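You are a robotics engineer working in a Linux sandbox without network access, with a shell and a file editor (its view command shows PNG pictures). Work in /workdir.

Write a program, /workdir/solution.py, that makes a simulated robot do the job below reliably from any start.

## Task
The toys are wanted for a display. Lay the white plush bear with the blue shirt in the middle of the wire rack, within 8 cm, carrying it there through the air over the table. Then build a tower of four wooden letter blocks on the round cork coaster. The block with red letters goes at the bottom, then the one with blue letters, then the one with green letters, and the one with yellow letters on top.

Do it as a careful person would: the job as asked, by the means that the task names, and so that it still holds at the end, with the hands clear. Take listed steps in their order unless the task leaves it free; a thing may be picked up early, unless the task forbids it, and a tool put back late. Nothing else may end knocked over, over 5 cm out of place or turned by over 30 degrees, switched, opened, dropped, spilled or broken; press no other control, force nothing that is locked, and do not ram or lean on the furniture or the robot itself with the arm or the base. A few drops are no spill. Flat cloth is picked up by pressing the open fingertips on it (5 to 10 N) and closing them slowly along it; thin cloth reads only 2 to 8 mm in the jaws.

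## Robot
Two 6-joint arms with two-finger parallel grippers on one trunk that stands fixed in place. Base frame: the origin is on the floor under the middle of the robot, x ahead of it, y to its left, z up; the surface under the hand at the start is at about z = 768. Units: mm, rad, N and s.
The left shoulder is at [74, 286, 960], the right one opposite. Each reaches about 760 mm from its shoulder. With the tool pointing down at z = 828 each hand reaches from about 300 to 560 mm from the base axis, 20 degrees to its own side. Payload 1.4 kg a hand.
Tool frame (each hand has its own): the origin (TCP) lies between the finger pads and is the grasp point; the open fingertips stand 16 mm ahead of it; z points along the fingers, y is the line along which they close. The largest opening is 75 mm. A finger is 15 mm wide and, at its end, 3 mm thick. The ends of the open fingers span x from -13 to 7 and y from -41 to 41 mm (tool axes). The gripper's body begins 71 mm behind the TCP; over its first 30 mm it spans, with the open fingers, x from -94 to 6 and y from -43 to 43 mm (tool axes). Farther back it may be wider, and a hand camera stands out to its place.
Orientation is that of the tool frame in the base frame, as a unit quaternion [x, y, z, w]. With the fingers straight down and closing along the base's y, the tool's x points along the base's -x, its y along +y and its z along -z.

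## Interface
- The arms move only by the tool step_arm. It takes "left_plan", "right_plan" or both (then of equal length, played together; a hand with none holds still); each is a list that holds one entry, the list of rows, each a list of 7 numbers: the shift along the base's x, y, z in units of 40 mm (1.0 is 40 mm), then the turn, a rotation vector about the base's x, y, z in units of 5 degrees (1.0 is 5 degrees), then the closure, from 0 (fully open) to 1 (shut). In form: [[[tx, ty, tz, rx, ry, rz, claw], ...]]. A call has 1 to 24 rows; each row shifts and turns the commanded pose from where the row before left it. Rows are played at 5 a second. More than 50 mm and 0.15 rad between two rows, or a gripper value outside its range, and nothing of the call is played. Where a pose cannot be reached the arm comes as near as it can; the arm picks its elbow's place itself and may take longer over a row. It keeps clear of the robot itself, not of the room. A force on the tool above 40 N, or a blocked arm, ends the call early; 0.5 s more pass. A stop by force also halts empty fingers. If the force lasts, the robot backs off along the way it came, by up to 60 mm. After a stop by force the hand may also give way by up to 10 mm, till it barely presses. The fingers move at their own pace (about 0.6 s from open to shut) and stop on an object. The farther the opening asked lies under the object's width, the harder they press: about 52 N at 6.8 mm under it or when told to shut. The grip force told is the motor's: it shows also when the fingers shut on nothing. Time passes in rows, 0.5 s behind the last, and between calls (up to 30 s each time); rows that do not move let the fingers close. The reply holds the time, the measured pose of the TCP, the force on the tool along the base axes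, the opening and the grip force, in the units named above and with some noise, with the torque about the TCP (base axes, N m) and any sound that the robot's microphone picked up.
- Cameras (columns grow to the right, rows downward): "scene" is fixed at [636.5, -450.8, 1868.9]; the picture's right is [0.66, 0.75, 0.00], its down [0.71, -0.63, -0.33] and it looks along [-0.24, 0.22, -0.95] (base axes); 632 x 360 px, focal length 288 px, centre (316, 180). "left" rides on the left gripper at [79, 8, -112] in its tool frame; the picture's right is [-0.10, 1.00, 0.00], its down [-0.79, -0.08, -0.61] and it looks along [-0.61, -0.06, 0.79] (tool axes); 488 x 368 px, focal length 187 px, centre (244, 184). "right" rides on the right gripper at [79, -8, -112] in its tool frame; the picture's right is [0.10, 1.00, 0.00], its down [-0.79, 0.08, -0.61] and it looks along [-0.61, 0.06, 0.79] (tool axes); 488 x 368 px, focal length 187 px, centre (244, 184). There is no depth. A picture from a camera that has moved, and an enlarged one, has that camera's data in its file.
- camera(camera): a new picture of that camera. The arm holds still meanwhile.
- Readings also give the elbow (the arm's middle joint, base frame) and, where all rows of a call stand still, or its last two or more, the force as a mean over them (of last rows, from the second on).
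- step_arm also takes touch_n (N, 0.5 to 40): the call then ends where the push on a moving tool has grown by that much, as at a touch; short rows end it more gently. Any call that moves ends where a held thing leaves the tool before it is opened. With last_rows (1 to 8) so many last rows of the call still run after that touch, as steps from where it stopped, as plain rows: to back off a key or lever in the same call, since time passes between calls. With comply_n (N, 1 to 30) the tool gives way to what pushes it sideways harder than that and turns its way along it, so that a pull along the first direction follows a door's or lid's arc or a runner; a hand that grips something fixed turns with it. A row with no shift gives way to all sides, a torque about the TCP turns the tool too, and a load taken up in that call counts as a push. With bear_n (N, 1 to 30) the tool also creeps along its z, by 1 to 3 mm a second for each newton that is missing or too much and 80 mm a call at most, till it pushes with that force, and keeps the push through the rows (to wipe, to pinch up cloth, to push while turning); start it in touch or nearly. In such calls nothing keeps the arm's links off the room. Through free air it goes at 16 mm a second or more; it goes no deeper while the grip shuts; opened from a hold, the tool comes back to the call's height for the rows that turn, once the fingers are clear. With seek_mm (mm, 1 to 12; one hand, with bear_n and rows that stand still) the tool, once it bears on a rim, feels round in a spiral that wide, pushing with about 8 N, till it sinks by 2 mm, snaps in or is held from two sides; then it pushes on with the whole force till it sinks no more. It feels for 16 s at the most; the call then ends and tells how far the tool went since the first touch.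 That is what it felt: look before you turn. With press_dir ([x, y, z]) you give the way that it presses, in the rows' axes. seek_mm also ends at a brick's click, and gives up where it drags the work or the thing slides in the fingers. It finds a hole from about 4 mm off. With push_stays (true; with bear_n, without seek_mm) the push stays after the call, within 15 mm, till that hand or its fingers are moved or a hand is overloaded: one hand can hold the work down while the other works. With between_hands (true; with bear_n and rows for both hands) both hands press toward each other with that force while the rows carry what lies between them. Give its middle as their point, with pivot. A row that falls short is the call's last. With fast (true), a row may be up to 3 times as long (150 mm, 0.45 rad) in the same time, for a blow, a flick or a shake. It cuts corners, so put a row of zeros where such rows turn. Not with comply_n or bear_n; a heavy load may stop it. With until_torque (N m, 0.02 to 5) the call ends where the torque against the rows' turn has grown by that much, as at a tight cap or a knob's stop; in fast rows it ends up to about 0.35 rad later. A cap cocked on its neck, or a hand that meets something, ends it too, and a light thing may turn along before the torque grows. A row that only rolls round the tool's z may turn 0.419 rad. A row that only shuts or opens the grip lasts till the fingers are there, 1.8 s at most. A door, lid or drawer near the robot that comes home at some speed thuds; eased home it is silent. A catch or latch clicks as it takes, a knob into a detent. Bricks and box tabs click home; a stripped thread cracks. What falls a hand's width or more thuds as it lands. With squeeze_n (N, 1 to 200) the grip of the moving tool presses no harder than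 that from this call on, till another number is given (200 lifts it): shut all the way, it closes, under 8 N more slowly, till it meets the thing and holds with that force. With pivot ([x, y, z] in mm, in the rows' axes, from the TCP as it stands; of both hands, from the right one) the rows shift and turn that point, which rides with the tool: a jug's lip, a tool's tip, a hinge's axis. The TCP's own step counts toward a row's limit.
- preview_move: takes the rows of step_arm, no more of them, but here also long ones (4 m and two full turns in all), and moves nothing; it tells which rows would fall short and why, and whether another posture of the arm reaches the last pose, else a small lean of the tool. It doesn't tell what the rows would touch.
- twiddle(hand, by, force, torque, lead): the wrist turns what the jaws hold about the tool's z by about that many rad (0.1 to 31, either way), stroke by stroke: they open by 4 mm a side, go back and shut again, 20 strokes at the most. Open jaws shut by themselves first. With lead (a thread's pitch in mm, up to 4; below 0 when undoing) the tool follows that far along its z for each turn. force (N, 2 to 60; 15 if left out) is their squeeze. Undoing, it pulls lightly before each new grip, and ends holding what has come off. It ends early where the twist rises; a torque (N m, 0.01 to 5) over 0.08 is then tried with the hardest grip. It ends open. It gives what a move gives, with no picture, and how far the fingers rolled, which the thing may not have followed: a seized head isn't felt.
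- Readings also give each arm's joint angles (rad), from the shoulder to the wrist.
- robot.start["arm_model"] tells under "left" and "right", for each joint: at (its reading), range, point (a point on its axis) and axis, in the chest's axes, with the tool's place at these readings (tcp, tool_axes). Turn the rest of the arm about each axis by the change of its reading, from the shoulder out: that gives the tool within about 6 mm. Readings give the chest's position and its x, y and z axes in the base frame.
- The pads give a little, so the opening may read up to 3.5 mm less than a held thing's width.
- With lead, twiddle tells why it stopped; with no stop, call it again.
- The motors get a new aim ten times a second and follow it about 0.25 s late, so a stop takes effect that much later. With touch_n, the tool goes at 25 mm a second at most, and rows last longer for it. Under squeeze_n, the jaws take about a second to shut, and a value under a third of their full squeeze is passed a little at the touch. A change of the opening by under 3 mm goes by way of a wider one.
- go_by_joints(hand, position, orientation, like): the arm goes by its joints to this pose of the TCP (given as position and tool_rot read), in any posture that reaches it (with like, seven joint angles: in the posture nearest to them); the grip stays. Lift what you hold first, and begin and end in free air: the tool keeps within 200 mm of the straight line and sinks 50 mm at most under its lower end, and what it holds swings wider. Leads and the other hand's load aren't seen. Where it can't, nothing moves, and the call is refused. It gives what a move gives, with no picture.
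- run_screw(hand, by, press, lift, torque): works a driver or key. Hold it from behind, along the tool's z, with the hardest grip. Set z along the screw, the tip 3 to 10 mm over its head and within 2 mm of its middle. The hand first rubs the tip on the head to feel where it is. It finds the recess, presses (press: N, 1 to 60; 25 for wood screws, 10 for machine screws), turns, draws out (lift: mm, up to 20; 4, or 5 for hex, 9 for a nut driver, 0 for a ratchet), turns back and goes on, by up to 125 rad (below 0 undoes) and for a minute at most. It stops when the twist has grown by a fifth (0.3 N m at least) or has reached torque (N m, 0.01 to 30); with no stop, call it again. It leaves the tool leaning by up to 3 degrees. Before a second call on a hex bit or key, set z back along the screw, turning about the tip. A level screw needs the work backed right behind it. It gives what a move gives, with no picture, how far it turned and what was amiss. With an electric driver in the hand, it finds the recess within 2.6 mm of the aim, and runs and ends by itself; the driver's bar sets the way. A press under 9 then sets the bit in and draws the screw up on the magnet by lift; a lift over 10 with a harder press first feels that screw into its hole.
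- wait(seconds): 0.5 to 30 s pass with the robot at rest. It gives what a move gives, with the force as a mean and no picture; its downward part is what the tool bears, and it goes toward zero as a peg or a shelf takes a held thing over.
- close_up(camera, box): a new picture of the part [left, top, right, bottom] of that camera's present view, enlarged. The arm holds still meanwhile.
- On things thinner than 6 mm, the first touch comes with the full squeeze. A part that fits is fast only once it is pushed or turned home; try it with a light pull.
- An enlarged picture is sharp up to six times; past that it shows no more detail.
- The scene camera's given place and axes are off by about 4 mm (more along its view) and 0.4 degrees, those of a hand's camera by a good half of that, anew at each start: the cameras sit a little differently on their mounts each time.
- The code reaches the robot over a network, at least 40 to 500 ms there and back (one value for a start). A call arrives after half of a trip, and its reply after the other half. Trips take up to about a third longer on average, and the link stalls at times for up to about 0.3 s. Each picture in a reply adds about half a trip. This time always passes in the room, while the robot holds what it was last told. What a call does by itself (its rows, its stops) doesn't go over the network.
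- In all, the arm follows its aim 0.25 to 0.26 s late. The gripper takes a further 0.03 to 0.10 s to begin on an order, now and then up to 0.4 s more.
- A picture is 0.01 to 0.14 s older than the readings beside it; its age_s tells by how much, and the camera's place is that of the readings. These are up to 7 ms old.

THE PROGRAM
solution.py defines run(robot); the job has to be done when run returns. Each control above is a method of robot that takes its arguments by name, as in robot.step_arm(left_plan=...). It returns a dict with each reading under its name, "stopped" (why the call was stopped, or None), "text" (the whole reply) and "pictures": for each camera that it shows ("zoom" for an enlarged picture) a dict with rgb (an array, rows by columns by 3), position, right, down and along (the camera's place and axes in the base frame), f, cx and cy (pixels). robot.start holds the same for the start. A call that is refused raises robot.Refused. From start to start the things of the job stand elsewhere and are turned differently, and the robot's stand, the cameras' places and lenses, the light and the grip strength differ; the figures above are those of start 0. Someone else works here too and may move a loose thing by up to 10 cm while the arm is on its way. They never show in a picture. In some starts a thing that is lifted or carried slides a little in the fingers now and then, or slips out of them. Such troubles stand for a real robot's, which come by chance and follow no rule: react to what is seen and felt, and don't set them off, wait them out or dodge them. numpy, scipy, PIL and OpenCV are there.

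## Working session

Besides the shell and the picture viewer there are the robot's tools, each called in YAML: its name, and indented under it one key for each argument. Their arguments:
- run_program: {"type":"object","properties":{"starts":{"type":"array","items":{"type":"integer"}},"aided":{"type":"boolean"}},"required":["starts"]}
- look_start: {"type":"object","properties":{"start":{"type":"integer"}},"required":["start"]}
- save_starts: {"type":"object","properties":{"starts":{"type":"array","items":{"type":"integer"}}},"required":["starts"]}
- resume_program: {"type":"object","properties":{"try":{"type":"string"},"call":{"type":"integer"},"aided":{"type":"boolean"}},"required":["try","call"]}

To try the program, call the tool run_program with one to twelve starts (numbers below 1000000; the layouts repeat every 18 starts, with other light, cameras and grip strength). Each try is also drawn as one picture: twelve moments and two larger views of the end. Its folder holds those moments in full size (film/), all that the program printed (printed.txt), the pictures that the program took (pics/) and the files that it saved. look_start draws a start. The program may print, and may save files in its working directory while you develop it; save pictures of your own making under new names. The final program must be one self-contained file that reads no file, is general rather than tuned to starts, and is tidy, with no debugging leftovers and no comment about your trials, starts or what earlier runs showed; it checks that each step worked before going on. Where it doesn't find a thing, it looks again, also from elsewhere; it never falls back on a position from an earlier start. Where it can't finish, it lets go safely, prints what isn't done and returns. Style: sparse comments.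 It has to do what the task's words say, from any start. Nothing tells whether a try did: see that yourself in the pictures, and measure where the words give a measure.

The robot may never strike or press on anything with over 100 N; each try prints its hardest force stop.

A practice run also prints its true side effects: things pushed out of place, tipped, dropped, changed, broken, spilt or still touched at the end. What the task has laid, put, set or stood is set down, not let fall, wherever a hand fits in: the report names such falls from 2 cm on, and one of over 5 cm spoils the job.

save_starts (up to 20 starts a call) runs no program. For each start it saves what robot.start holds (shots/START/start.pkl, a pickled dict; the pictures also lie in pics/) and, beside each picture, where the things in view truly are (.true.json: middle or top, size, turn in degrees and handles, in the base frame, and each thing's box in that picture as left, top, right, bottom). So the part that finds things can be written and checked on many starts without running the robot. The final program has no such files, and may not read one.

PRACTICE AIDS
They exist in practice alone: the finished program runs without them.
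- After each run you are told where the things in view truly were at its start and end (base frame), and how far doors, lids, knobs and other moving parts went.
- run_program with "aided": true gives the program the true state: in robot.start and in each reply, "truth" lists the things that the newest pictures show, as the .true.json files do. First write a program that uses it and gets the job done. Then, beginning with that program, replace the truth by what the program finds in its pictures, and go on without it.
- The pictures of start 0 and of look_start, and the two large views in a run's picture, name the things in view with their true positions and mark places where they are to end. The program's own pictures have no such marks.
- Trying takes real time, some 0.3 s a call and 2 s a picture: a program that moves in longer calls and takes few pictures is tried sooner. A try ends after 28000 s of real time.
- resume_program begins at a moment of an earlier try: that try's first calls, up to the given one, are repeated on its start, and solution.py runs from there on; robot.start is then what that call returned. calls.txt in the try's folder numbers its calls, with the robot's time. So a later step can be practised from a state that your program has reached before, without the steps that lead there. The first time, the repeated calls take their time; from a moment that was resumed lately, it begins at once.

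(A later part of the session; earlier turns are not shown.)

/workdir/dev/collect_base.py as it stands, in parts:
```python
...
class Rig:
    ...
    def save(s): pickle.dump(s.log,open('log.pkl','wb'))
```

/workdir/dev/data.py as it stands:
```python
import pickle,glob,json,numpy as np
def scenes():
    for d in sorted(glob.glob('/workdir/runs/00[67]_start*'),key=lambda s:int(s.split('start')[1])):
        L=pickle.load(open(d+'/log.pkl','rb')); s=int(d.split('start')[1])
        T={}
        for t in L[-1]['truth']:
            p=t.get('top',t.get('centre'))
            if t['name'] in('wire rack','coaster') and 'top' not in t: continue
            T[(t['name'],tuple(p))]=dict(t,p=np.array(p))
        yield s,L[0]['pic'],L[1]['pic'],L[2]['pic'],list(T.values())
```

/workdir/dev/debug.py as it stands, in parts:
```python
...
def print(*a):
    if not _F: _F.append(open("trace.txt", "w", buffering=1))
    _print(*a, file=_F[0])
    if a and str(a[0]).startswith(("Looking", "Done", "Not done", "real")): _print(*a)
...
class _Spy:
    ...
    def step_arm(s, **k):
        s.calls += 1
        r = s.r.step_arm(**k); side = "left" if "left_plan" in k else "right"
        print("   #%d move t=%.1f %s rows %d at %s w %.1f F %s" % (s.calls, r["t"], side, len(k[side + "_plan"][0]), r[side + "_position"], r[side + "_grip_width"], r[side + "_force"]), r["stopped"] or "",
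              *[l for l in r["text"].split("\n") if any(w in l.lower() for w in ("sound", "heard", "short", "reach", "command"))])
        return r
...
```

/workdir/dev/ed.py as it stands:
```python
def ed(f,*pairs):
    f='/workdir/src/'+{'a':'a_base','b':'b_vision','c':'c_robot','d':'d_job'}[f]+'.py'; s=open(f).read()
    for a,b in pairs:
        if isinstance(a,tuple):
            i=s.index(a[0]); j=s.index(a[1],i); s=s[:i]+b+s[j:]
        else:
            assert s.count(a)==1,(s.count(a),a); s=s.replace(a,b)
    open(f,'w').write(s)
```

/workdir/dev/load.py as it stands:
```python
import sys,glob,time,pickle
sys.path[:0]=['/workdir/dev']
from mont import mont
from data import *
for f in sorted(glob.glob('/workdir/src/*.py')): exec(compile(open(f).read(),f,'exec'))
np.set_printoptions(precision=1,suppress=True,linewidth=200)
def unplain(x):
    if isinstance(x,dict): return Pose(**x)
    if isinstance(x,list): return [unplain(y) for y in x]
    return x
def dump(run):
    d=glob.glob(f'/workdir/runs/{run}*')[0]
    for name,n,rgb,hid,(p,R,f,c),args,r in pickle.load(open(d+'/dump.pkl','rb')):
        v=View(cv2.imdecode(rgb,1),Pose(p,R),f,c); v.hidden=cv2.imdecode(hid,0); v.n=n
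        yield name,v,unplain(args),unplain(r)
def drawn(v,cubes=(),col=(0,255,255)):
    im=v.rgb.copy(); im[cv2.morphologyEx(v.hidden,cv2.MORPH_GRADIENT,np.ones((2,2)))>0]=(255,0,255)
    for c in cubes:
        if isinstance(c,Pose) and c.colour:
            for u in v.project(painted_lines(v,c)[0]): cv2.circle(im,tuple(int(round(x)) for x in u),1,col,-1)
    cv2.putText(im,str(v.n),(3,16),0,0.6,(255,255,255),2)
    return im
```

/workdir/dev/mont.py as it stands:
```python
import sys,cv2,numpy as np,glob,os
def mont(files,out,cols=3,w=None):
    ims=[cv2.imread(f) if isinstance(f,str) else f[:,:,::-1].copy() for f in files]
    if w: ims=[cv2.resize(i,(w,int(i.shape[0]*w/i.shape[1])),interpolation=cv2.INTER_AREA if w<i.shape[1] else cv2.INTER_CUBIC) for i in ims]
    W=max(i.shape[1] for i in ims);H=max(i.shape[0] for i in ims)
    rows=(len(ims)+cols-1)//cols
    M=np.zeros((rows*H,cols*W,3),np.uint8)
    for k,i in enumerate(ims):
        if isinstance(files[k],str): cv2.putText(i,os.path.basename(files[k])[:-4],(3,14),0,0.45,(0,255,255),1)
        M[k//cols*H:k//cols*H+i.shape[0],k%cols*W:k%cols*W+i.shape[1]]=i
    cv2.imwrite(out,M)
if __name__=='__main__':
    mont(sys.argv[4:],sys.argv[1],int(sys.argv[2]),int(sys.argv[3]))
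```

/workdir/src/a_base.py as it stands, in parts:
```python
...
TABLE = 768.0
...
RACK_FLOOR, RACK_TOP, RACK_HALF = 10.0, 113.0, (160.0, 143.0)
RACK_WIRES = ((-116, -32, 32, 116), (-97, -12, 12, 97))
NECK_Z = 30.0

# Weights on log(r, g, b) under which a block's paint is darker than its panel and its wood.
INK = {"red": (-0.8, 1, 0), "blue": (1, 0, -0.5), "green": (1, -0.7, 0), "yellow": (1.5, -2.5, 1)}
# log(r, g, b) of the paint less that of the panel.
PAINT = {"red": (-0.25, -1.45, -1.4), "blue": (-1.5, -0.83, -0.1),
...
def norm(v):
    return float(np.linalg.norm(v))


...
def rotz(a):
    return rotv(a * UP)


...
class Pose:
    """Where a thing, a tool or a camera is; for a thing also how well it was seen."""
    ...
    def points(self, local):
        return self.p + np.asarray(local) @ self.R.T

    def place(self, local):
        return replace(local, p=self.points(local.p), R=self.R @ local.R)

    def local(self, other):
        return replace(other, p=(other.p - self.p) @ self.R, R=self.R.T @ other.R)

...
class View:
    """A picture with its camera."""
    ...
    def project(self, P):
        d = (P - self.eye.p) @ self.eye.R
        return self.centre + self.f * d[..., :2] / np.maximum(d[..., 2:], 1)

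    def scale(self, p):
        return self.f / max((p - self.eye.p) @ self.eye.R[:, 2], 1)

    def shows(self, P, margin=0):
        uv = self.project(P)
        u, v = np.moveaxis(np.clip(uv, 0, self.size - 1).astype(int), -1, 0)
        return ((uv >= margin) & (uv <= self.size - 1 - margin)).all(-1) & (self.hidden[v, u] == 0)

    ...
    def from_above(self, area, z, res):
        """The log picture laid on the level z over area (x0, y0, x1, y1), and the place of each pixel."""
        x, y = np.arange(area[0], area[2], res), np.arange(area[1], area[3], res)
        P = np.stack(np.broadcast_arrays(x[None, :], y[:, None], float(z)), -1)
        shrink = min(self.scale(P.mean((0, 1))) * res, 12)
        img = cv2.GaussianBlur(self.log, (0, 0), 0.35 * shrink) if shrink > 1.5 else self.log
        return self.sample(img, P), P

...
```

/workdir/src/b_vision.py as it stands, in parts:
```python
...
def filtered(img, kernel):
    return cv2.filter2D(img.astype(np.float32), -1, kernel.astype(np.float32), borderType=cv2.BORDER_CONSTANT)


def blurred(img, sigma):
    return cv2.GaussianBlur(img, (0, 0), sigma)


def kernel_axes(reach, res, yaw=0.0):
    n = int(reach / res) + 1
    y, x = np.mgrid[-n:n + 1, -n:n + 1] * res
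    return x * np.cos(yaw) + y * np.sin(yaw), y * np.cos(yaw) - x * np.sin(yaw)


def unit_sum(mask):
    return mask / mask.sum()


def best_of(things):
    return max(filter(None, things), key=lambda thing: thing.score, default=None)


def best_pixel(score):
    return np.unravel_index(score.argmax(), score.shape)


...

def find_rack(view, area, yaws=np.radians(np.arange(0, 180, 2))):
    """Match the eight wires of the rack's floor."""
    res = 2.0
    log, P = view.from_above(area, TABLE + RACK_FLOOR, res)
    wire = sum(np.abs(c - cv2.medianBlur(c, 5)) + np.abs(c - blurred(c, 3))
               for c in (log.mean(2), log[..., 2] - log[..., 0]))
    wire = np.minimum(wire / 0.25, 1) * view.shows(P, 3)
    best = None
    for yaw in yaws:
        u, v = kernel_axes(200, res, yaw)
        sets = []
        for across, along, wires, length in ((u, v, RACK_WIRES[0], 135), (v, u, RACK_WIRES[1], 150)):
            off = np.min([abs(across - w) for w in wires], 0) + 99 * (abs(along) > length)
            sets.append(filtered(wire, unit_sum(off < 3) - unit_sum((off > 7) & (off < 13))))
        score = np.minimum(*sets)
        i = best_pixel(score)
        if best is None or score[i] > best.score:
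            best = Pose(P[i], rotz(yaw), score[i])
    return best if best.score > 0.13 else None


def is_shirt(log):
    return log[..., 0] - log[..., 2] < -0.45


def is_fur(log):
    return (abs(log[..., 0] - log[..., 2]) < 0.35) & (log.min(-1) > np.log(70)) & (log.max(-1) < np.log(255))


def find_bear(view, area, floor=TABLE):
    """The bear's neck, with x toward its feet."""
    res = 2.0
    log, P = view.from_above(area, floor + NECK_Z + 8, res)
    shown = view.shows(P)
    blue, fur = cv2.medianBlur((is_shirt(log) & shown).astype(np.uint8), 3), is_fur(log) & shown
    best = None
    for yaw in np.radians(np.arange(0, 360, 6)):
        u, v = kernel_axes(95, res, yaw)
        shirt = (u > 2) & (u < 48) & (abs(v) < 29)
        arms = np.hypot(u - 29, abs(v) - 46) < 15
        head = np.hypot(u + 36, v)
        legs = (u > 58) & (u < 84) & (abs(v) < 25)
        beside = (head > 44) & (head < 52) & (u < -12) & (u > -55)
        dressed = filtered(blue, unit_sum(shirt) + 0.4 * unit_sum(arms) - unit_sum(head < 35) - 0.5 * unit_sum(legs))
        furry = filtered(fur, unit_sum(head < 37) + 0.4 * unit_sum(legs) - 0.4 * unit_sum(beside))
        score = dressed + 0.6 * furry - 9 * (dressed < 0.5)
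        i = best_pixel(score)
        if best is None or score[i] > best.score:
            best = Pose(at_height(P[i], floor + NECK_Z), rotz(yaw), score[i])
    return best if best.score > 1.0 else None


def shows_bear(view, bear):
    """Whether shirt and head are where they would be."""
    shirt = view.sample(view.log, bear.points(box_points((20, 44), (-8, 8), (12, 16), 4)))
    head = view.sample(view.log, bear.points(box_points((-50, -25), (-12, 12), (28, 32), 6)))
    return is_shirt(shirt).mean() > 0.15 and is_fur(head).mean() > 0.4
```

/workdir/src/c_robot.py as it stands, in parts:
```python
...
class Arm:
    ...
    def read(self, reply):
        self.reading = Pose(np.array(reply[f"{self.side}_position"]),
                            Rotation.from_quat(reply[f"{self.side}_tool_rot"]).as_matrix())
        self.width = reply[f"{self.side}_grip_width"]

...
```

View /workdir/tmp/m.png

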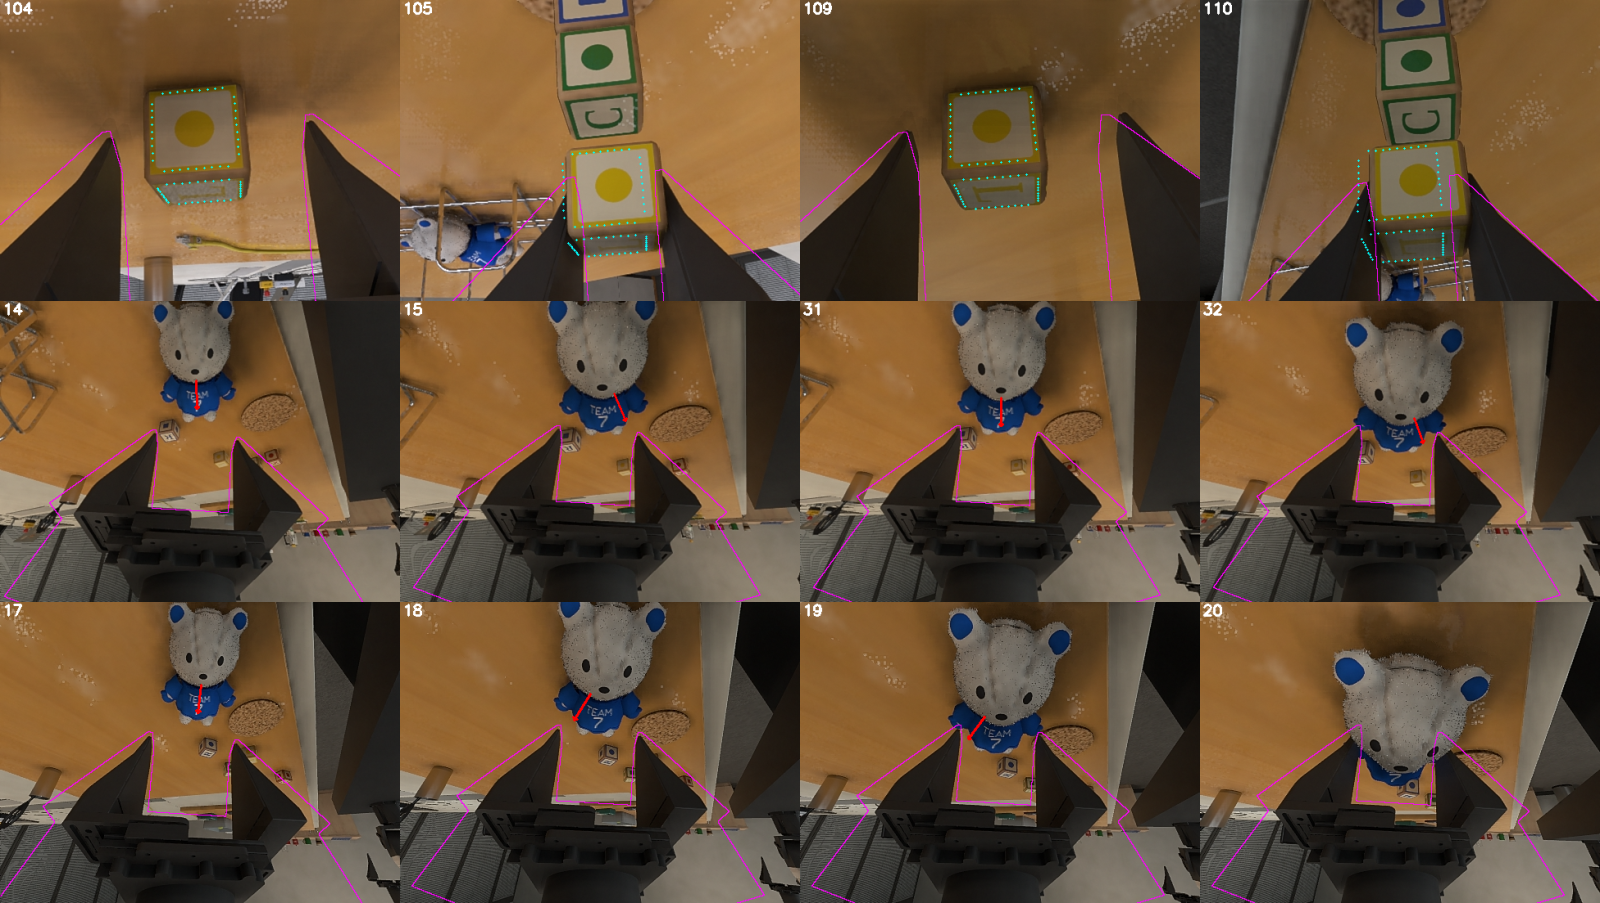

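```bash
cd /workdir && grep -E "find_bear|Looking|>> |shows_bear|find_rack" runs/012_start48/trace.txt | sed -E 's/\(np.float64.*\)\) //; s/tilt0.0//g' | tail -n +12 | grep -vE "take_block|set_on|>> stack" | cut -c1-130 | head -50; cat > /tmp/r.py <<'E'
exec(open('dev/load.py').read())
ims=[]
L=[(name,v,a,r) for name,v,a,r in dump('012_start48') if name in('find_bear','shows_bear')]
for name,v,a,r in L[6:18]:
    im=drawn(v,[])
    b=r if name=='find_bear' else a[0]
    if b:
        u=v.project(b.points([[0,0,8],[50,0,8]])).astype(int); cv2.arrowedLine(im,tuple(u[0].tolist()),tuple(u[1].tolist()),(255,0,0),2)
        if v.n<0:
            x,y=np.maximum(u[0]-200,0); im=im[y:y+300,x:x+400]
    ims.append(im)
mont(ims,'tmp/m.png',4,400)
E
python3 /tmp/r.py
```

```text
   find_rack view-1 [13] -> None
>> lower right < [ 402.5 -650.4  811. ] yaw134 tilt22.9 s0.00>
>> survey
>> survey
>> survey
>> survey
>> survey
   find_rack view-1 (130, -900, 730, 400) -> < [ 400. -654.  778.] yaw162  s0.21>
   find_bear view-1 (130, -900, 730, 400) -> < [ 460. -610.  798.] yaw-36  s1.98>
>> lay_bear
>> take_bear right < [-5.  0.  0.] yaw180 tilt22.9 s0.00>
   find_bear view121 np.float64(778.0) -> < [ 450.5 -614.4  808. ] yaw-42  s1.72>
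   find_bear view122 np.float64(778.0) -> < [ 464.5 -608.4  808. ] yaw-42  s1.63>
   find_bear view123 np.float64(778.0) -> < [ 452.5 -616.4  808. ] yaw-66  s1.52>
Looking again: the bear has moved.
>> survey
   find_rack view-1 (130, -900, 730, 400) -> < [ 402. -652.  778.] yaw162  s0.21>
   find_bear view-1 (130, -900, 730, 400) -> < [ 460. -610.  798.] yaw-36  s1.98>
>> lay_bear
>> take_bear right < [-5.  0.  0.] yaw180 tilt22.9 s0.00>
   find_bear view139 np.float64(778.0) -> < [ 464.5 -606.4  808. ] yaw-42  s1.76>
   find_bear view140 np.float64(778.0) -> < [ 450.5 -614.4  808. ] yaw-60  s1.63>
   find_bear view141 np.float64(778.0) -> < [ 450.5 -614.4  808. ] yaw-66  s1.53>
Looking again: the bear has moved.
>> survey
   find_rack view-1 (130, -900, 730, 400) -> < [ 400. -654.  778.] yaw162  s0.21>
   find_bear view-1 (130, -900, 730, 400) -> < [ 460. -610.  798.] yaw-36  s1.98>
>> lay_bear
>> take_bear right < [-5.  0.  0.] yaw180 tilt22.9 s0.00>
   find_bear view157 np.float64(778.0) -> < [ 460.5 -608.4  808. ] yaw-42  s1.74>
   find_bear view158 np.float64(778.0) -> < [ 462.5 -606.4  808. ] yaw-42  s1.64>
   find_bear view159 np.float64(778.0) -> < [ 452.5 -614.4  808. ] yaw-66  s1.54>
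Looking again: the bear has moved.
>> survey
   find_rack view-1 (130, -900, 730, 400) -> < [ 402. -652.  778.] yaw162  s0.21>
   find_bear view-1 (130, -900, 730, 400) -> < [ 460. -612.  798.] yaw-36  s1.98>
>> lay_bear
>> take_bear right < [-5.  0.  0.] yaw180 tilt14.3 s0.00>
   find_bear view175 np.float64(778.0) -> < [ 462.5 -604.4  808. ] yaw-42  s1.82>
   find_bear view176 np.float64(778.0) -> < [ 462.5 -608.4  808. ] yaw-42  s1.74>
   find_bear view177 np.float64(778.0) -> < [ 464.5 -608.4  808. ] yaw-42  s1.58>
   shows_bear view178 < [ 462.5 -608.4  808. ] yaw-36  s1.98> -> True
   shows_bear view179 < [ 459.5 -604.9  835. ] yaw-36 tilt2.3 s0.00> -> True
   find_rack view-1 [13] -> < [ 400. -654.  778.] yaw162  s0.19>
   find_rack view-1 [13] -> < [ 402. -654.  778.] yaw162  s0.15>
>> lower right < [ 398.5 -648.4  811. ] yaw134 tilt14.3 s0.00>
>> survey
   find_rack view-1 (130, -900, 730, 400) -> < [ 406. -654.  778.] yaw162  s0.21>
   find_bear view-1 (130, -900, 730, 400) -> < [ 388. -670.  798.] yaw-48  s1.85>
```

View /workdir/tmp/m.png

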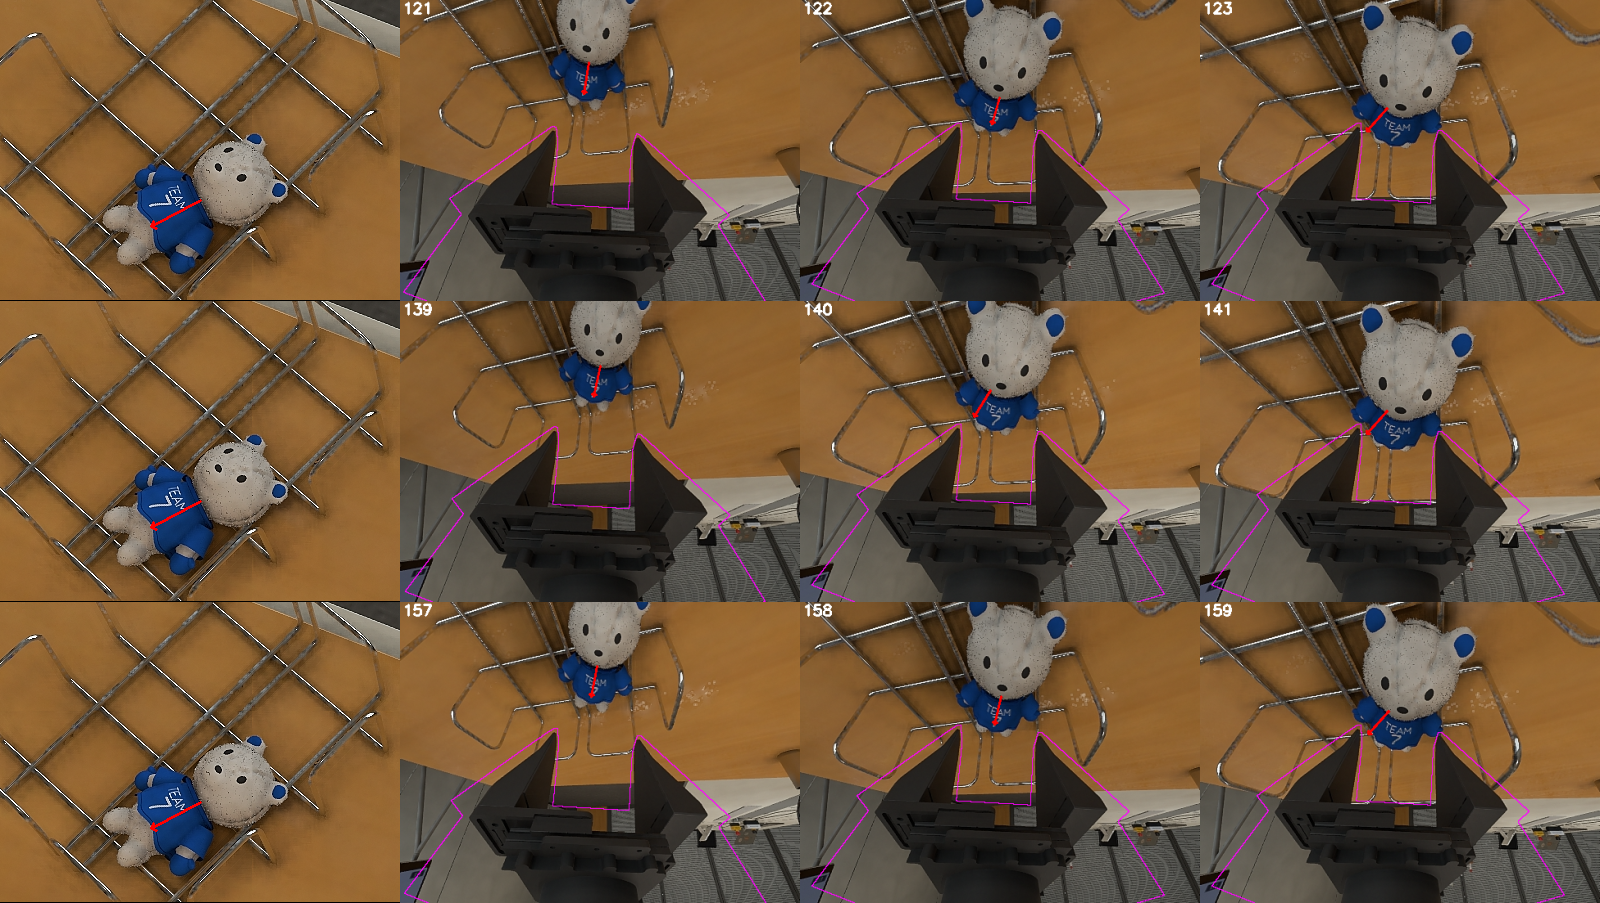

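```bash
cd /workdir && awk '/shows_bear/{n++} n>=1{print} />> stack/{exit}' runs/012_start48/trace.txt | grep -E "#|>>" | cut -c1-260; ls runs/012_start48/film; ls runs/012_start48/pics | sed -n 20,60p | tr '\n' ' '; sed -n 36,50p runs/012_start48/calls.txt | cut -c1-100
```

```text
   #30 move t=57.7 right rows 4 at [340.5, -300.9, 801.6] w 8.9 F [-0.9, 0.3, 2.8] 
   #31 move t=59.3 right rows 5 at [334.5, -300.1, 838.5] w 8.1 F [-0.3, -1.4, -2.4] 
   #33 move t=65.2 right rows 24 at [407.1, -629.4, 983.4] w 7.2 F [-5.0, 4.6, -2.8] 
   #34 move t=66.0 right rows 1 at [407.1, -629.8, 960.2] w 7.2 F [5.3, -5.3, 2.2] 
   #37 move t=68.8 right rows 7 at [408.4, -631.7, 878.7] w 7.2 F [2.1, -2.7, 1.3] 
>> lower right < [ 402.5 -650.4  811. ] yaw134 tilt22.9 s0.00>
   #40 move t=72.4 right rows 11 at [406.2, -632.6, 826.6] w 7.1 F [1.1, 0.0, 1.3] 
   #41 move t=73.4 right rows 8 at [406.4, -632.1, 824.8] w 7.1 F [0.6, 0.1, 0.3] stopped in row 2 (right hand): the force on the tool changed by as much as was asked; the commanded pose now lies on the row's line, as far along as the tool got stopped in row 2
   #42 move t=74.8 right rows 2 at [405.7, -633.0, 824.9] w 74.9 F [-1.2, 1.6, 0.8] 
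>> survey
   #43 move t=80.2 right rows 23 at [74.3, -505.4, 1003.1] w 74.9 F [1.2, -3.3, 2.0] 
>> stack
00_0s.png
01_31s.png
02_49s.png
03_80s.png
04_99s.png
05_129s.png
06_153s.png
07_191s.png
08_231s.png
09_302s.png
10_361s.png
11_436s.png
012_zoom.png 013_zoom.json 013_zoom.png 014_zoom.json 014_zoom.png 015_zoom.json 015_zoom.png 017_zoom.json 017_zoom.png 019_zoom.json 019_zoom.png 020_zoom.json 020_zoom.png 021_zoom.json 021_zoom.png 022_zoom.json 022_zoom.png 028_zoom.json 028_zoom.png 029_zoom.json 029_zoom.png 032_zoom.json 032_zoom.png 034_zoom.json 034_zoom.png 037_zoom.json 037_zoom.png 040_zoom.json 040_zoom.png 044_zoom.json 044_zoom.png 045_zoom.json 045_zoom.png 047_zoom.json 047_zoom.png 048_zoom.json 048_zoom.png 055_zoom.json 055_zoom.png 056_zoom.json 056_zoom.png 36 66.1 s close_up
37 68.8 s step_arm
38 68.9 s close_up
39 69.0 s close_up
40 72.4 s step_arm
41 73.4 s step_arm
42 74.8 s step_arm
43 80.2 s step_arm
44 80.2 s close_up
45 80.3 s close_up
46 80.4 s close_up
47 80.6 s close_up
48 80.7 s close_up
49 80.8 s close_up
50 81.3 s close_up
```

View /workdir/runs/012_start48/film.png

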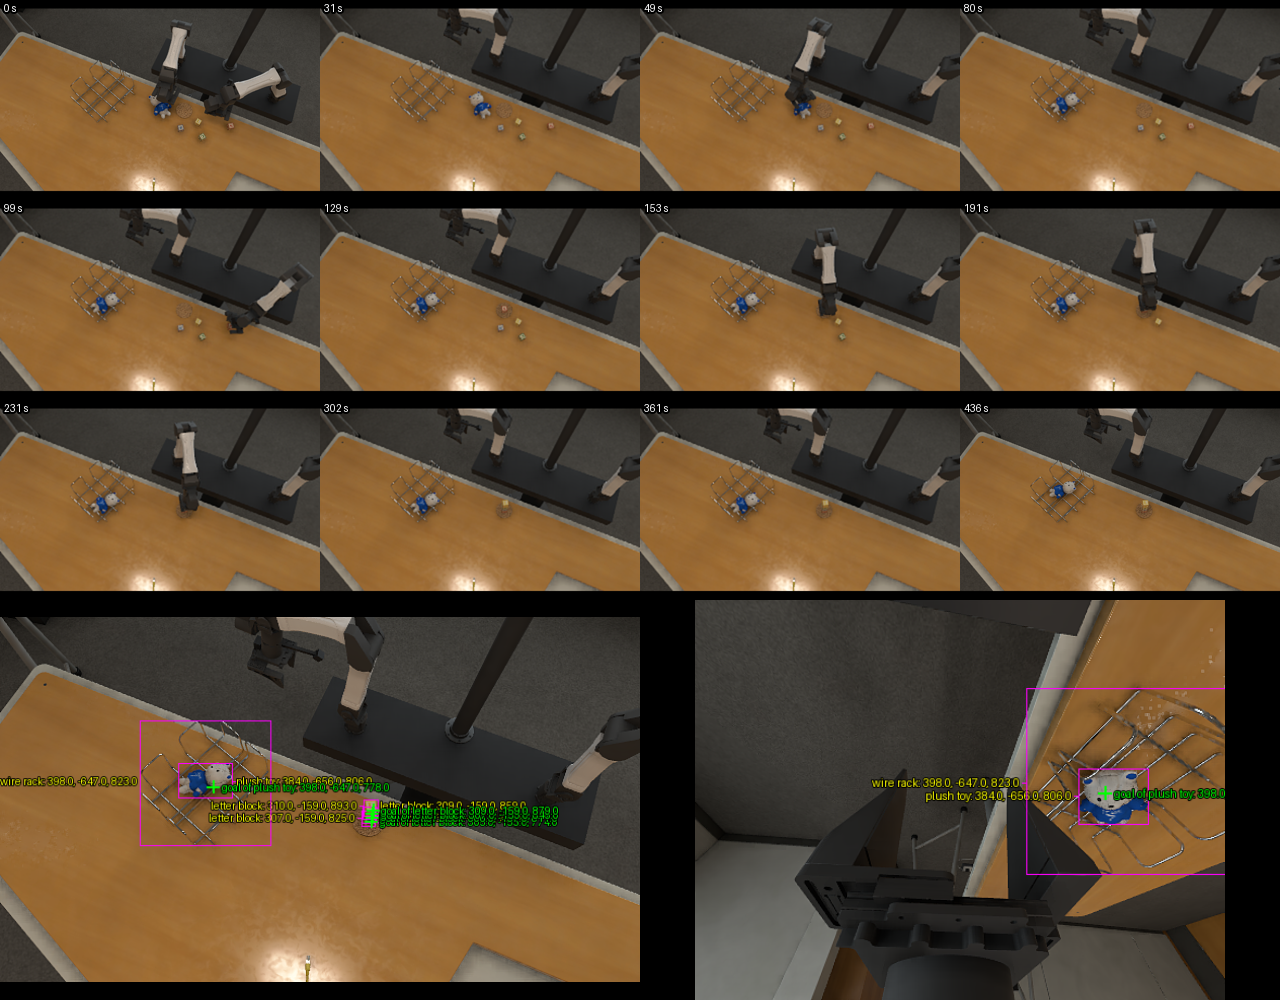

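```bash
cd /workdir && cat > solution.py <<'E'
import numpy as np
from PIL import Image
def run(robot):
    n=[0]
    def shot(tag):
        for cam in ("right",):
            Image.fromarray(np.asarray(robot.camera(camera=cam)["pictures"][cam]["rgb"])).save(f"s{n[0]}_{tag}.png")
        n[0]+=1
    shot("held")
    r=robot.step_arm(right_plan=[[[0,0,0,0,0,0,0]]*2]); print(r["right_position"],r["right_force"]); shot("open")
    robot.wait(seconds=2); shot("wait")
    for i in range(5):
        r=robot.step_arm(right_plan=[[[0,0,25/40,0,0,0,0]]]); print(r["right_position"],r["right_force"]); shot("up")
E
```

```text
(no output)
```

resume_program:
  try: "012_start48"
  call: 41

```text
start 48: the program ran to its end; ended at 83 s after 15 calls; force stops 0; side effects: none; picture: runs/013_start48/film.png
truly, at the start (base frame, mm): plush toy middle [337.0, -303.0, 797.0]; wire rack top [398.0, -647.0, 778.0], turned -17.0 degrees; letter block middle [296.0, 132.0, 785.0], turned -58.0 degrees; coaster top [305.0, -155.0, 774.0], turned 78.0 degrees; letter block middle [422.0, -134.0, 785.0], turned -146.0 degrees; letter block middle [422.0, 0.0, 785.0], turned -37.0 degrees; letter block middle [347.0, -52.0, 785.0], turned 80.0 degrees; coaster middle [305.0, -155.0, 771.0], turned 78.0 degrees; wire rack middle [398.0, -647.0, 823.0], turned -18.0 degrees
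truly, at the end (base frame, mm): plush toy middle [420.0, -628.0, 804.0]; wire rack top [398.0, -647.0, 778.0], turned -17.0 degrees; letter block middle [296.0, 132.0, 785.0], turned -58.0 degrees; coaster top [305.0, -155.0, 774.0], turned 78.0 degrees; letter block middle [422.0, -134.0, 785.0], turned -146.0 degrees; letter block middle [422.0, 0.0, 785.0], turned -37.0 degrees; letter block middle [347.0, -52.0, 785.0], turned 80.0 degrees; wire rack middle [398.0, -647.0, 823.0], turned -18.0 degrees
[409.9, -635.2, 816.3] [-1.6, 1.4, 1.8]
[404.7, -630.4, 821.0] [1.0, -0.8, -2.4]
[406.4, -631.1, 848.2] [-3.5, 2.2, -2.0]
[406.8, -632.0, 871.6] [-1.4, 2.9, -2.9]
[406.7, -631.9, 898.4] [-1.3, 1.0, -2.8]
[407.2, -632.6, 921.2] [-2.7, 2.5, -3.4]
```

```bash
cd /workdir && python3 -c "
import sys,glob,cv2;sys.path[:0]=['dev']
from mont import mont
mont([cv2.imread(f)[...,::-1].copy() for f in sorted(glob.glob('runs/013_start48/s?_*.png'))],'tmp/m.png',4,400)"
```

```text
(no output)
```

View /workdir/tmp/m.png

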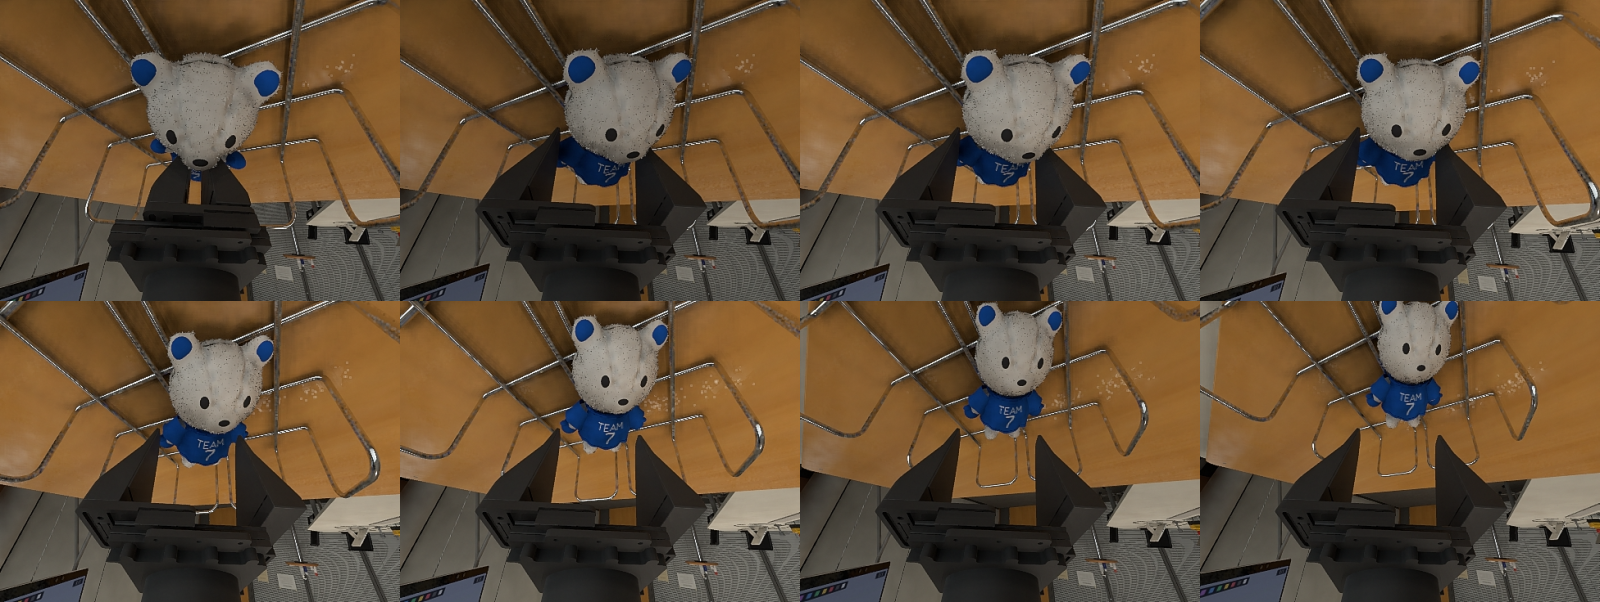

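```bash
cd /workdir && cat > /tmp/e.py <<'E'
exec(open('/workdir/dev/ed.py').read())
ed('a',
('''NECK_Z = 30.0
''','''NECK_Z = 30.0
# The lying bear as balls (x, y, z, radius) about its neck, with x toward its feet.
SHIRT = ((24, 0, 0, 28), (22, 30, -2, 16), (22, -30, -2, 16), (32, 46, -4, 14), (32, -46, -4, 14))
FUR = ((-36, 0, 6, 38), (48, 0, -6, 23), (72, 14, -12, 14), (72, -14, -12, 14))
'''))
ed('b',
(('def find_bear(','def shows_bear('),'''def distance_to(balls, eye, rays):
    """How far each ray runs till it meets one of the balls."""
    to, radius = np.array(balls)[:, :3] - eye, np.array(balls)[:, 3]
    along = rays @ to.T
    inside = radius ** 2 - (to ** 2).sum(1) + along ** 2
    return np.where(inside > 0, along - np.sqrt(np.abs(inside)), np.inf).min(-1)


def find_bear(view, area, floor=TABLE):
    """Match the bear's shirt and fur, as they look from the camera."""
    res = 2.0
    log, P = view.from_above(area, floor + NECK_Z, res)
    shown = view.shows(P)
    blue, white = cv2.medianBlur((is_shirt(log) & shown).astype(np.uint8), 3), is_fur(log) & shown
    best = None
    for yaw in np.radians(np.arange(0, 360, 6)):
        u, v = kernel_axes(130, res, yaw)
        eye = (view.eye.p - P.mean((0, 1))) @ rotz(yaw)
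        rays = np.dstack([u, v, 0 * u]) - eye
        rays /= np.linalg.norm(rays, axis=2, keepdims=True)
        to_shirt, to_fur = distance_to(SHIRT, eye, rays), distance_to(FUR, eye, rays)
        shirt, fur = to_shirt < to_fur, to_fur < to_shirt
        beside = maximum_filter(shirt | fur, 9) & ~maximum_filter(shirt | fur, 3)
        dressed = filtered(blue, unit_sum(shirt) - unit_sum(fur) - 0.5 * unit_sum(beside))
        furry = filtered(white, unit_sum(fur) - 0.5 * unit_sum(beside))
        score = dressed + furry - 9 * (dressed < 0.35)
        i = best_pixel(score)
        if best is None or score[i] > best.score:
            best = Pose(P[i], rotz(yaw), score[i])
    return best if best.score > 0.9 else None


'''))
E
python3 /tmp/e.py; cat > dev/t17.py <<'E'
exec(open('dev/load.py').read())
import os
from multiprocessing import Pool
def seqs():
    out=[]
    for d in sorted(glob.glob('runs/01[02]_*')):
        S=[];
        for name,v,a,r in dump(d[5:]):
            if name=='find_bear':
                S.append((v,a,r))
                if len(S)==4: break
        out.append((d[-2:],S))
    return out
if not os.path.exists('tmp/bears.pkl'): pickle.dump([(k,[((v.rgb,v.hidden,v.eye.p,v.eye.R,v.f,v.centre),a,(r.p,r.R) if r else None) for v,a,r in S]) for k,S in seqs()],open('tmp/bears.pkl','wb'))
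def one(x):
    k,S=x; o=k; ref=None; ims=[]; sh=np.zeros(3)
    for i,((rgb,hid,p,R,f,c),a,old) in enumerate(S):
        v=View(rgb,Pose(p,R),f,c); v.hidden=hid
        r=find_bear(v,*a)
        if r is None: o+=' None'; continue
        if i==0: ref=Pose(*old); o+=' scene %s y%3.0f s%.2f'%(ref.local(r).p[:2],np.degrees(ref.local(r).yaw),r.score); continue
        q=r.p.copy()
        if i==1: q=q+(ref.p-old[0]); r1=replace(r,p=q)
        l=ref.local(replace(r,p=q)); o+=' | %5.0f %3.0f y%3.0f s%.2f'%(*l.p[:2],np.degrees(l.yaw),r.score)
        im=v.rgb.copy()
        for B,col in((SHIRT,(255,255,0)),(FUR,(255,0,0))):
            for b in B: cc=r.points(b[:3]); cv2.circle(im,tuple(v.project(cc).astype(int).tolist()),int(b[3]*v.scale(cc)),col,1)
        ims.append(im[:250,80:410])
    return o,ims
R=Pool(6).map(one,pickle.load(open('tmp/bears.pkl','rb')))
for o,_ in R: print(o)
mont(sum([i for _,i in R[3::4]],[]),'tmp/m.png',6,270)
E
time python3 dev/t17.py; nproc
```

```text
37 scene [3.2 2.4] y -0 s1.67 |     0   0 y -0 s1.50 |    -2  -1 y -0 s1.44 |    -3   0 y -0 s1.31
38 scene [1.6 1.2] y -0 s1.66 |     0   0 y -0 s1.54 |     2   1 y -0 s1.38 |    -0  -3 y -6 s1.33
39 scene [ 1.2 -1.6] y -0 s1.53 |     0   0 y -0 s1.53 |    -1   2 y -0 s1.43 |    -2   3 y -0 s1.31
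40 scene [3.  2.7] y  6 s1.67 |     0   0 y  6 s1.50 |    -3   0 y  6 s1.42 |    -3   0 y  6 s1.31
41 scene [ 0.7 -4.4] y -6 s1.58 |     0   0 y -0 s1.48 |    -1   2 y -0 s1.40 |    -3   0 y -0 s1.30
42 scene [7.2 0.3] y -0 s1.48 |     0   3 y -0 s1.50 |    -1   4 y -0 s1.43 |    -2   3 y -0 s1.32
43 scene [ 2.8 -0.4] y -0 s1.67 |    -1   2 y -0 s1.46 |    -4  -1 y -6 s1.39 |    -6  -2 y -6 s1.34
44 scene [ 4.  -2.1] y -0 s1.51 |    -3   0 y -0 s1.49 |    -4  -1 y -0 s1.42 |    -7  -0 y -0 s1.38
45 scene [ 2.8 -0.4] y -0 s1.68 |    -1   2 y -0 s1.51 |    -3   0 y -0 s1.45 |    -4   2 y -0 s1.32
46 scene [3.1 5.5] y  6 s1.46 |    -4  -1 y  6 s1.41 |    -8   3 y 12 s1.40 |     3   6 y  6 s1.45
47 scene [ 2.8 -0.4] y -0 s1.67 |     0   0 y -0 s1.48 |    -3   0 y -0 s1.42 |    -6   1 y -0 s1.30
48 scene [4.4 0.7] y -0 s1.67 |    -4  -1 y -0 s1.47 |    -9  -1 y -0 s1.44 |   -12  -1 y -0 s1.42
49 scene [1.6 1.2] y -0 s1.64 |    -3   0 y -0 s1.47 |    -4   2 y -0 s1.40 |    -6   1 y -0 s1.35
50 scene [ 1.2 -1.6] y -6 s1.53 |    -2  -1 y -0 s1.49 |    -2  -1 y -0 s1.43 |    -3   0 y -0 s1.31
51 scene [ 2.8 -0.4] y -0 s1.66 |    -1   2 y -0 s1.45 |    -3   0 y -0 s1.37 |    -8  -3 y -6 s1.32
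52 scene [ 2.8 -0.4] y -0 s1.67 |    -1   2 y -0 s1.50 |    -4   2 y -0 s1.43 |    -6  -2 y -6 s1.38
53 scene [ 2.4 -3.2] y -6 s1.58 |    -2  -1 y -0 s1.49 |    -0  -3 y -0 s1.44 |    -1   2 y  6 s1.32
59 scene [ 2.8 -0.4] y -0 s1.65 |    -0  -3 y -0 s1.45 |     1  -2 y -0 s1.37 |    -2  -4 y -0 s1.28
2
real	1m55.792s
user	3m23.372s
sys	0m11.072s
```

View /workdir/tmp/m.png

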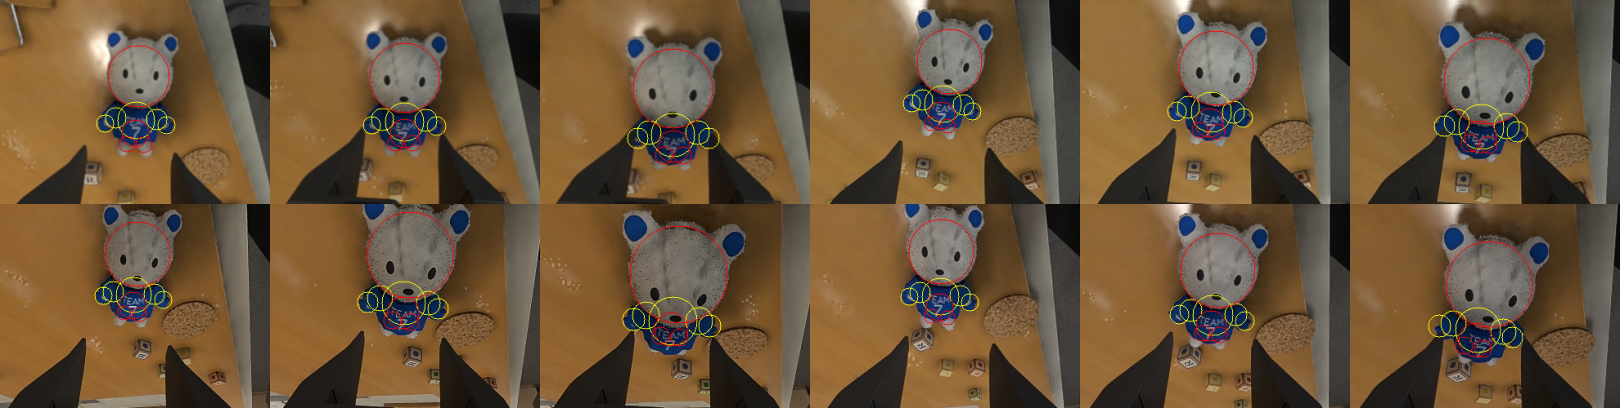

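```bash
cd /workdir && cat > /tmp/e.py <<'E'
exec(open('/workdir/dev/ed.py').read())
ed('a',('SHIRT = ((24, 0, 0, 28), ','SHIRT = ((22, 0, 0, 27), (34, 0, 0, 26), '),('(48, 0, -6, 23), (72, 14, -12, 14), (72, -14, -12, 14)','(54, 0, -6, 21), (74, 14, -8, 14), (74, -14, -8, 14)'))
ed('b',(('def find_rack(','def is_shirt('),'''def rack_matches(view, area, yaws):
    """For each yaw, how well the eight wires of the rack's floor fit at each place."""
    res = 2.0
    log, P = view.from_above(area, TABLE + RACK_FLOOR, res)
    wire = sum(np.abs(c - cv2.medianBlur(c, 5)) + np.abs(c - blurred(c, 3))
               for c in (log.mean(2), log[..., 2] - log[..., 0]))
    wire = np.minimum(wire / 0.25, 1) * view.shows(P, 3)
    for yaw in yaws:
        u, v = kernel_axes(200, res, yaw)
        sets = []
        for across, along, wires, length in ((u, v, RACK_WIRES[0], 135), (v, u, RACK_WIRES[1], 150)):
            off = np.min([abs(across - w) for w in wires], 0) + 99 * (abs(along) > length)
            sets.append(filtered(wire, unit_sum(off < 3) - unit_sum((off > 7) & (off < 13))))
        yield rotz(yaw), P, np.minimum(*sets)


def find_rack(view, area):
    best = best_of(Pose(P[best_pixel(score)], R, score.max())
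                   for R, P, score in rack_matches(view, area, np.radians(np.arange(0, 180, 2))))
    return best if best.score > 0.13 else None


def rack_moved(view, area, rack):
    """Whether the wires, as far as they are in sight, fit far better elsewhere than where they were."""
    here = anywhere = 0
    for _, P, score in rack_matches(view, area, rack.yaw + np.linspace(-0.1, 0.1, 7)):
        here = max(here, score[np.linalg.norm(P - rack.p, axis=2) < 20].max())
        anywhere = max(anywhere, score.max())
    return anywhere > 0.1 and here < 0.5 * anywhere


'''))
E
python3 /tmp/e.py; cat > /tmp/r.py <<'E'
exec(open('dev/load.py').read())
N=[];
for name,v,a,r in dump('012_start59'):
    if v.n in (41,42) and name=='seek_standing':
        pts={41:((0,13),(400,158)),42:((0,78),(400,198))}[v.n]
        d=[v.eye.R@np.r_[(np.array(p)*1.22-v.centre)/v.f,1] for p in pts]; n=np.cross(*d); n/=norm(n); print(v.eye.p,n.round(3))
        for z in (830,840,850): print(z,[(v.eye.p+x*(z-v.eye.p[2])/x[2]) for x in d])
rng=np.random.default_rng(0)
for d in sorted(glob.glob('runs/01[02]_*')):
    o=d[-2:]; k=0
    for name,v,a,r in dump(d[5:]):
        if name!='find_rack': continue
        if len(a)==1: rack=r; continue
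        k+=1
        if k>2: break
        here=anyw=0; fake=np.zeros(40); off=[rack.p+rotz(rng.uniform(0,7))[:,0]*rng.uniform(45,100) for _ in range(40)]
        for _,P,s in rack_matches(v,a[0],rack.yaw+np.linspace(-.1,.1,7)):
            here=max(here,s[np.linalg.norm(P-rack.p,axis=2)<20].max()); anyw=max(anyw,s.max())
            fake=np.maximum(fake,[s[np.linalg.norm(P-p,axis=2)<12].max() for p in off])
        o+=' | here %.2f any %.2f  fake/any %s'%(here,anyw,np.percentile(fake/anyw*100,[50,90]).round())
    print(o)
E
python3 /tmp/r.py
```

```text
[143.   85.5 946.8] [1.  0.  0.3]
830 [array([181.4,  52.5, 830. ]), array([179.8, 155.6, 830. ])]
840 [array([178.1,  55.3, 840. ]), array([176.7, 149.6, 840. ])]
850 [array([174.8,  58.1, 850. ]), array([173.5, 143.6, 850. ])]
[141.2  87.6 903.9] [0.9 0.  0.5]
830 [array([185.7,  60.2, 830. ]), array([183.5, 154.3, 830. ])]
840 [array([179.7,  63.9, 840. ]), array([177.8, 145.3, 840. ])]
850 [array([173.6,  67.6, 850. ]), array([172.1, 136.3, 850. ])]
37 | here 0.21 any 0.21  fake/any [19. 32.] | here 0.21 any 0.21  fake/any [26. 40.]
38 | here 0.23 any 0.23  fake/any [22. 42.] | here 0.21 any 0.21  fake/any [19. 29.]
39 | here 0.17 any 0.17  fake/any [18. 51.] | here 0.19 any 0.19  fake/any [18. 37.]
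40 | here 0.18 any 0.18  fake/any [22. 41.] | here 0.13 any 0.13  fake/any [21. 45.]
41 | here 0.15 any 0.15  fake/any [22. 32.] | here 0.12 any 0.12  fake/any [29. 53.]
42 | here 0.33 any 0.33  fake/any [11. 36.] | here 0.27 any 0.27  fake/any [15. 37.]
43 | here 0.20 any 0.20  fake/any [16. 52.] | here 0.20 any 0.20  fake/any [20. 54.]
44 | here 0.11 any 0.12  fake/any [19. 55.] | here 0.09 any 0.10  fake/any [26. 49.]
45 | here 0.21 any 0.21  fake/any [13. 42.] | here 0.21 any 0.21  fake/any [15. 48.]
46 | here 0.33 any 0.33  fake/any [10. 32.] | here 0.25 any 0.25  fake/any [11. 28.]
47 | here 0.15 any 0.17  fake/any [23. 56.] | here 0.14 any 0.15  fake/any [27. 45.]
48 | here 0.17 any 0.17  fake/any [17. 53.] | here 0.13 any 0.13  fake/any [22. 44.]
49 | here 0.17 any 0.17  fake/any [20. 36.] | here 0.12 any 0.12  fake/any [30. 51.]
50 | here 0.17 any 0.17  fake/any [13. 31.] | here 0.14 any 0.14  fake/any [15. 35.]
51 | here 0.15 any 0.15  fake/any [18. 38.] | here 0.16 any 0.16  fake/any [10. 46.]
52 | here 0.20 any 0.20  fake/any [14. 50.] | here 0.16 any 0.16  fake/any [23. 33.]
53 | here 0.16 any 0.18  fake/any [12. 36.] | here 0.16 any 0.18  fake/any [11. 30.]
59 | here 0.16 any 0.16  fake/any [12. 46.] | here 0.14 any 0.14  fake/any [20. 37.]
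```

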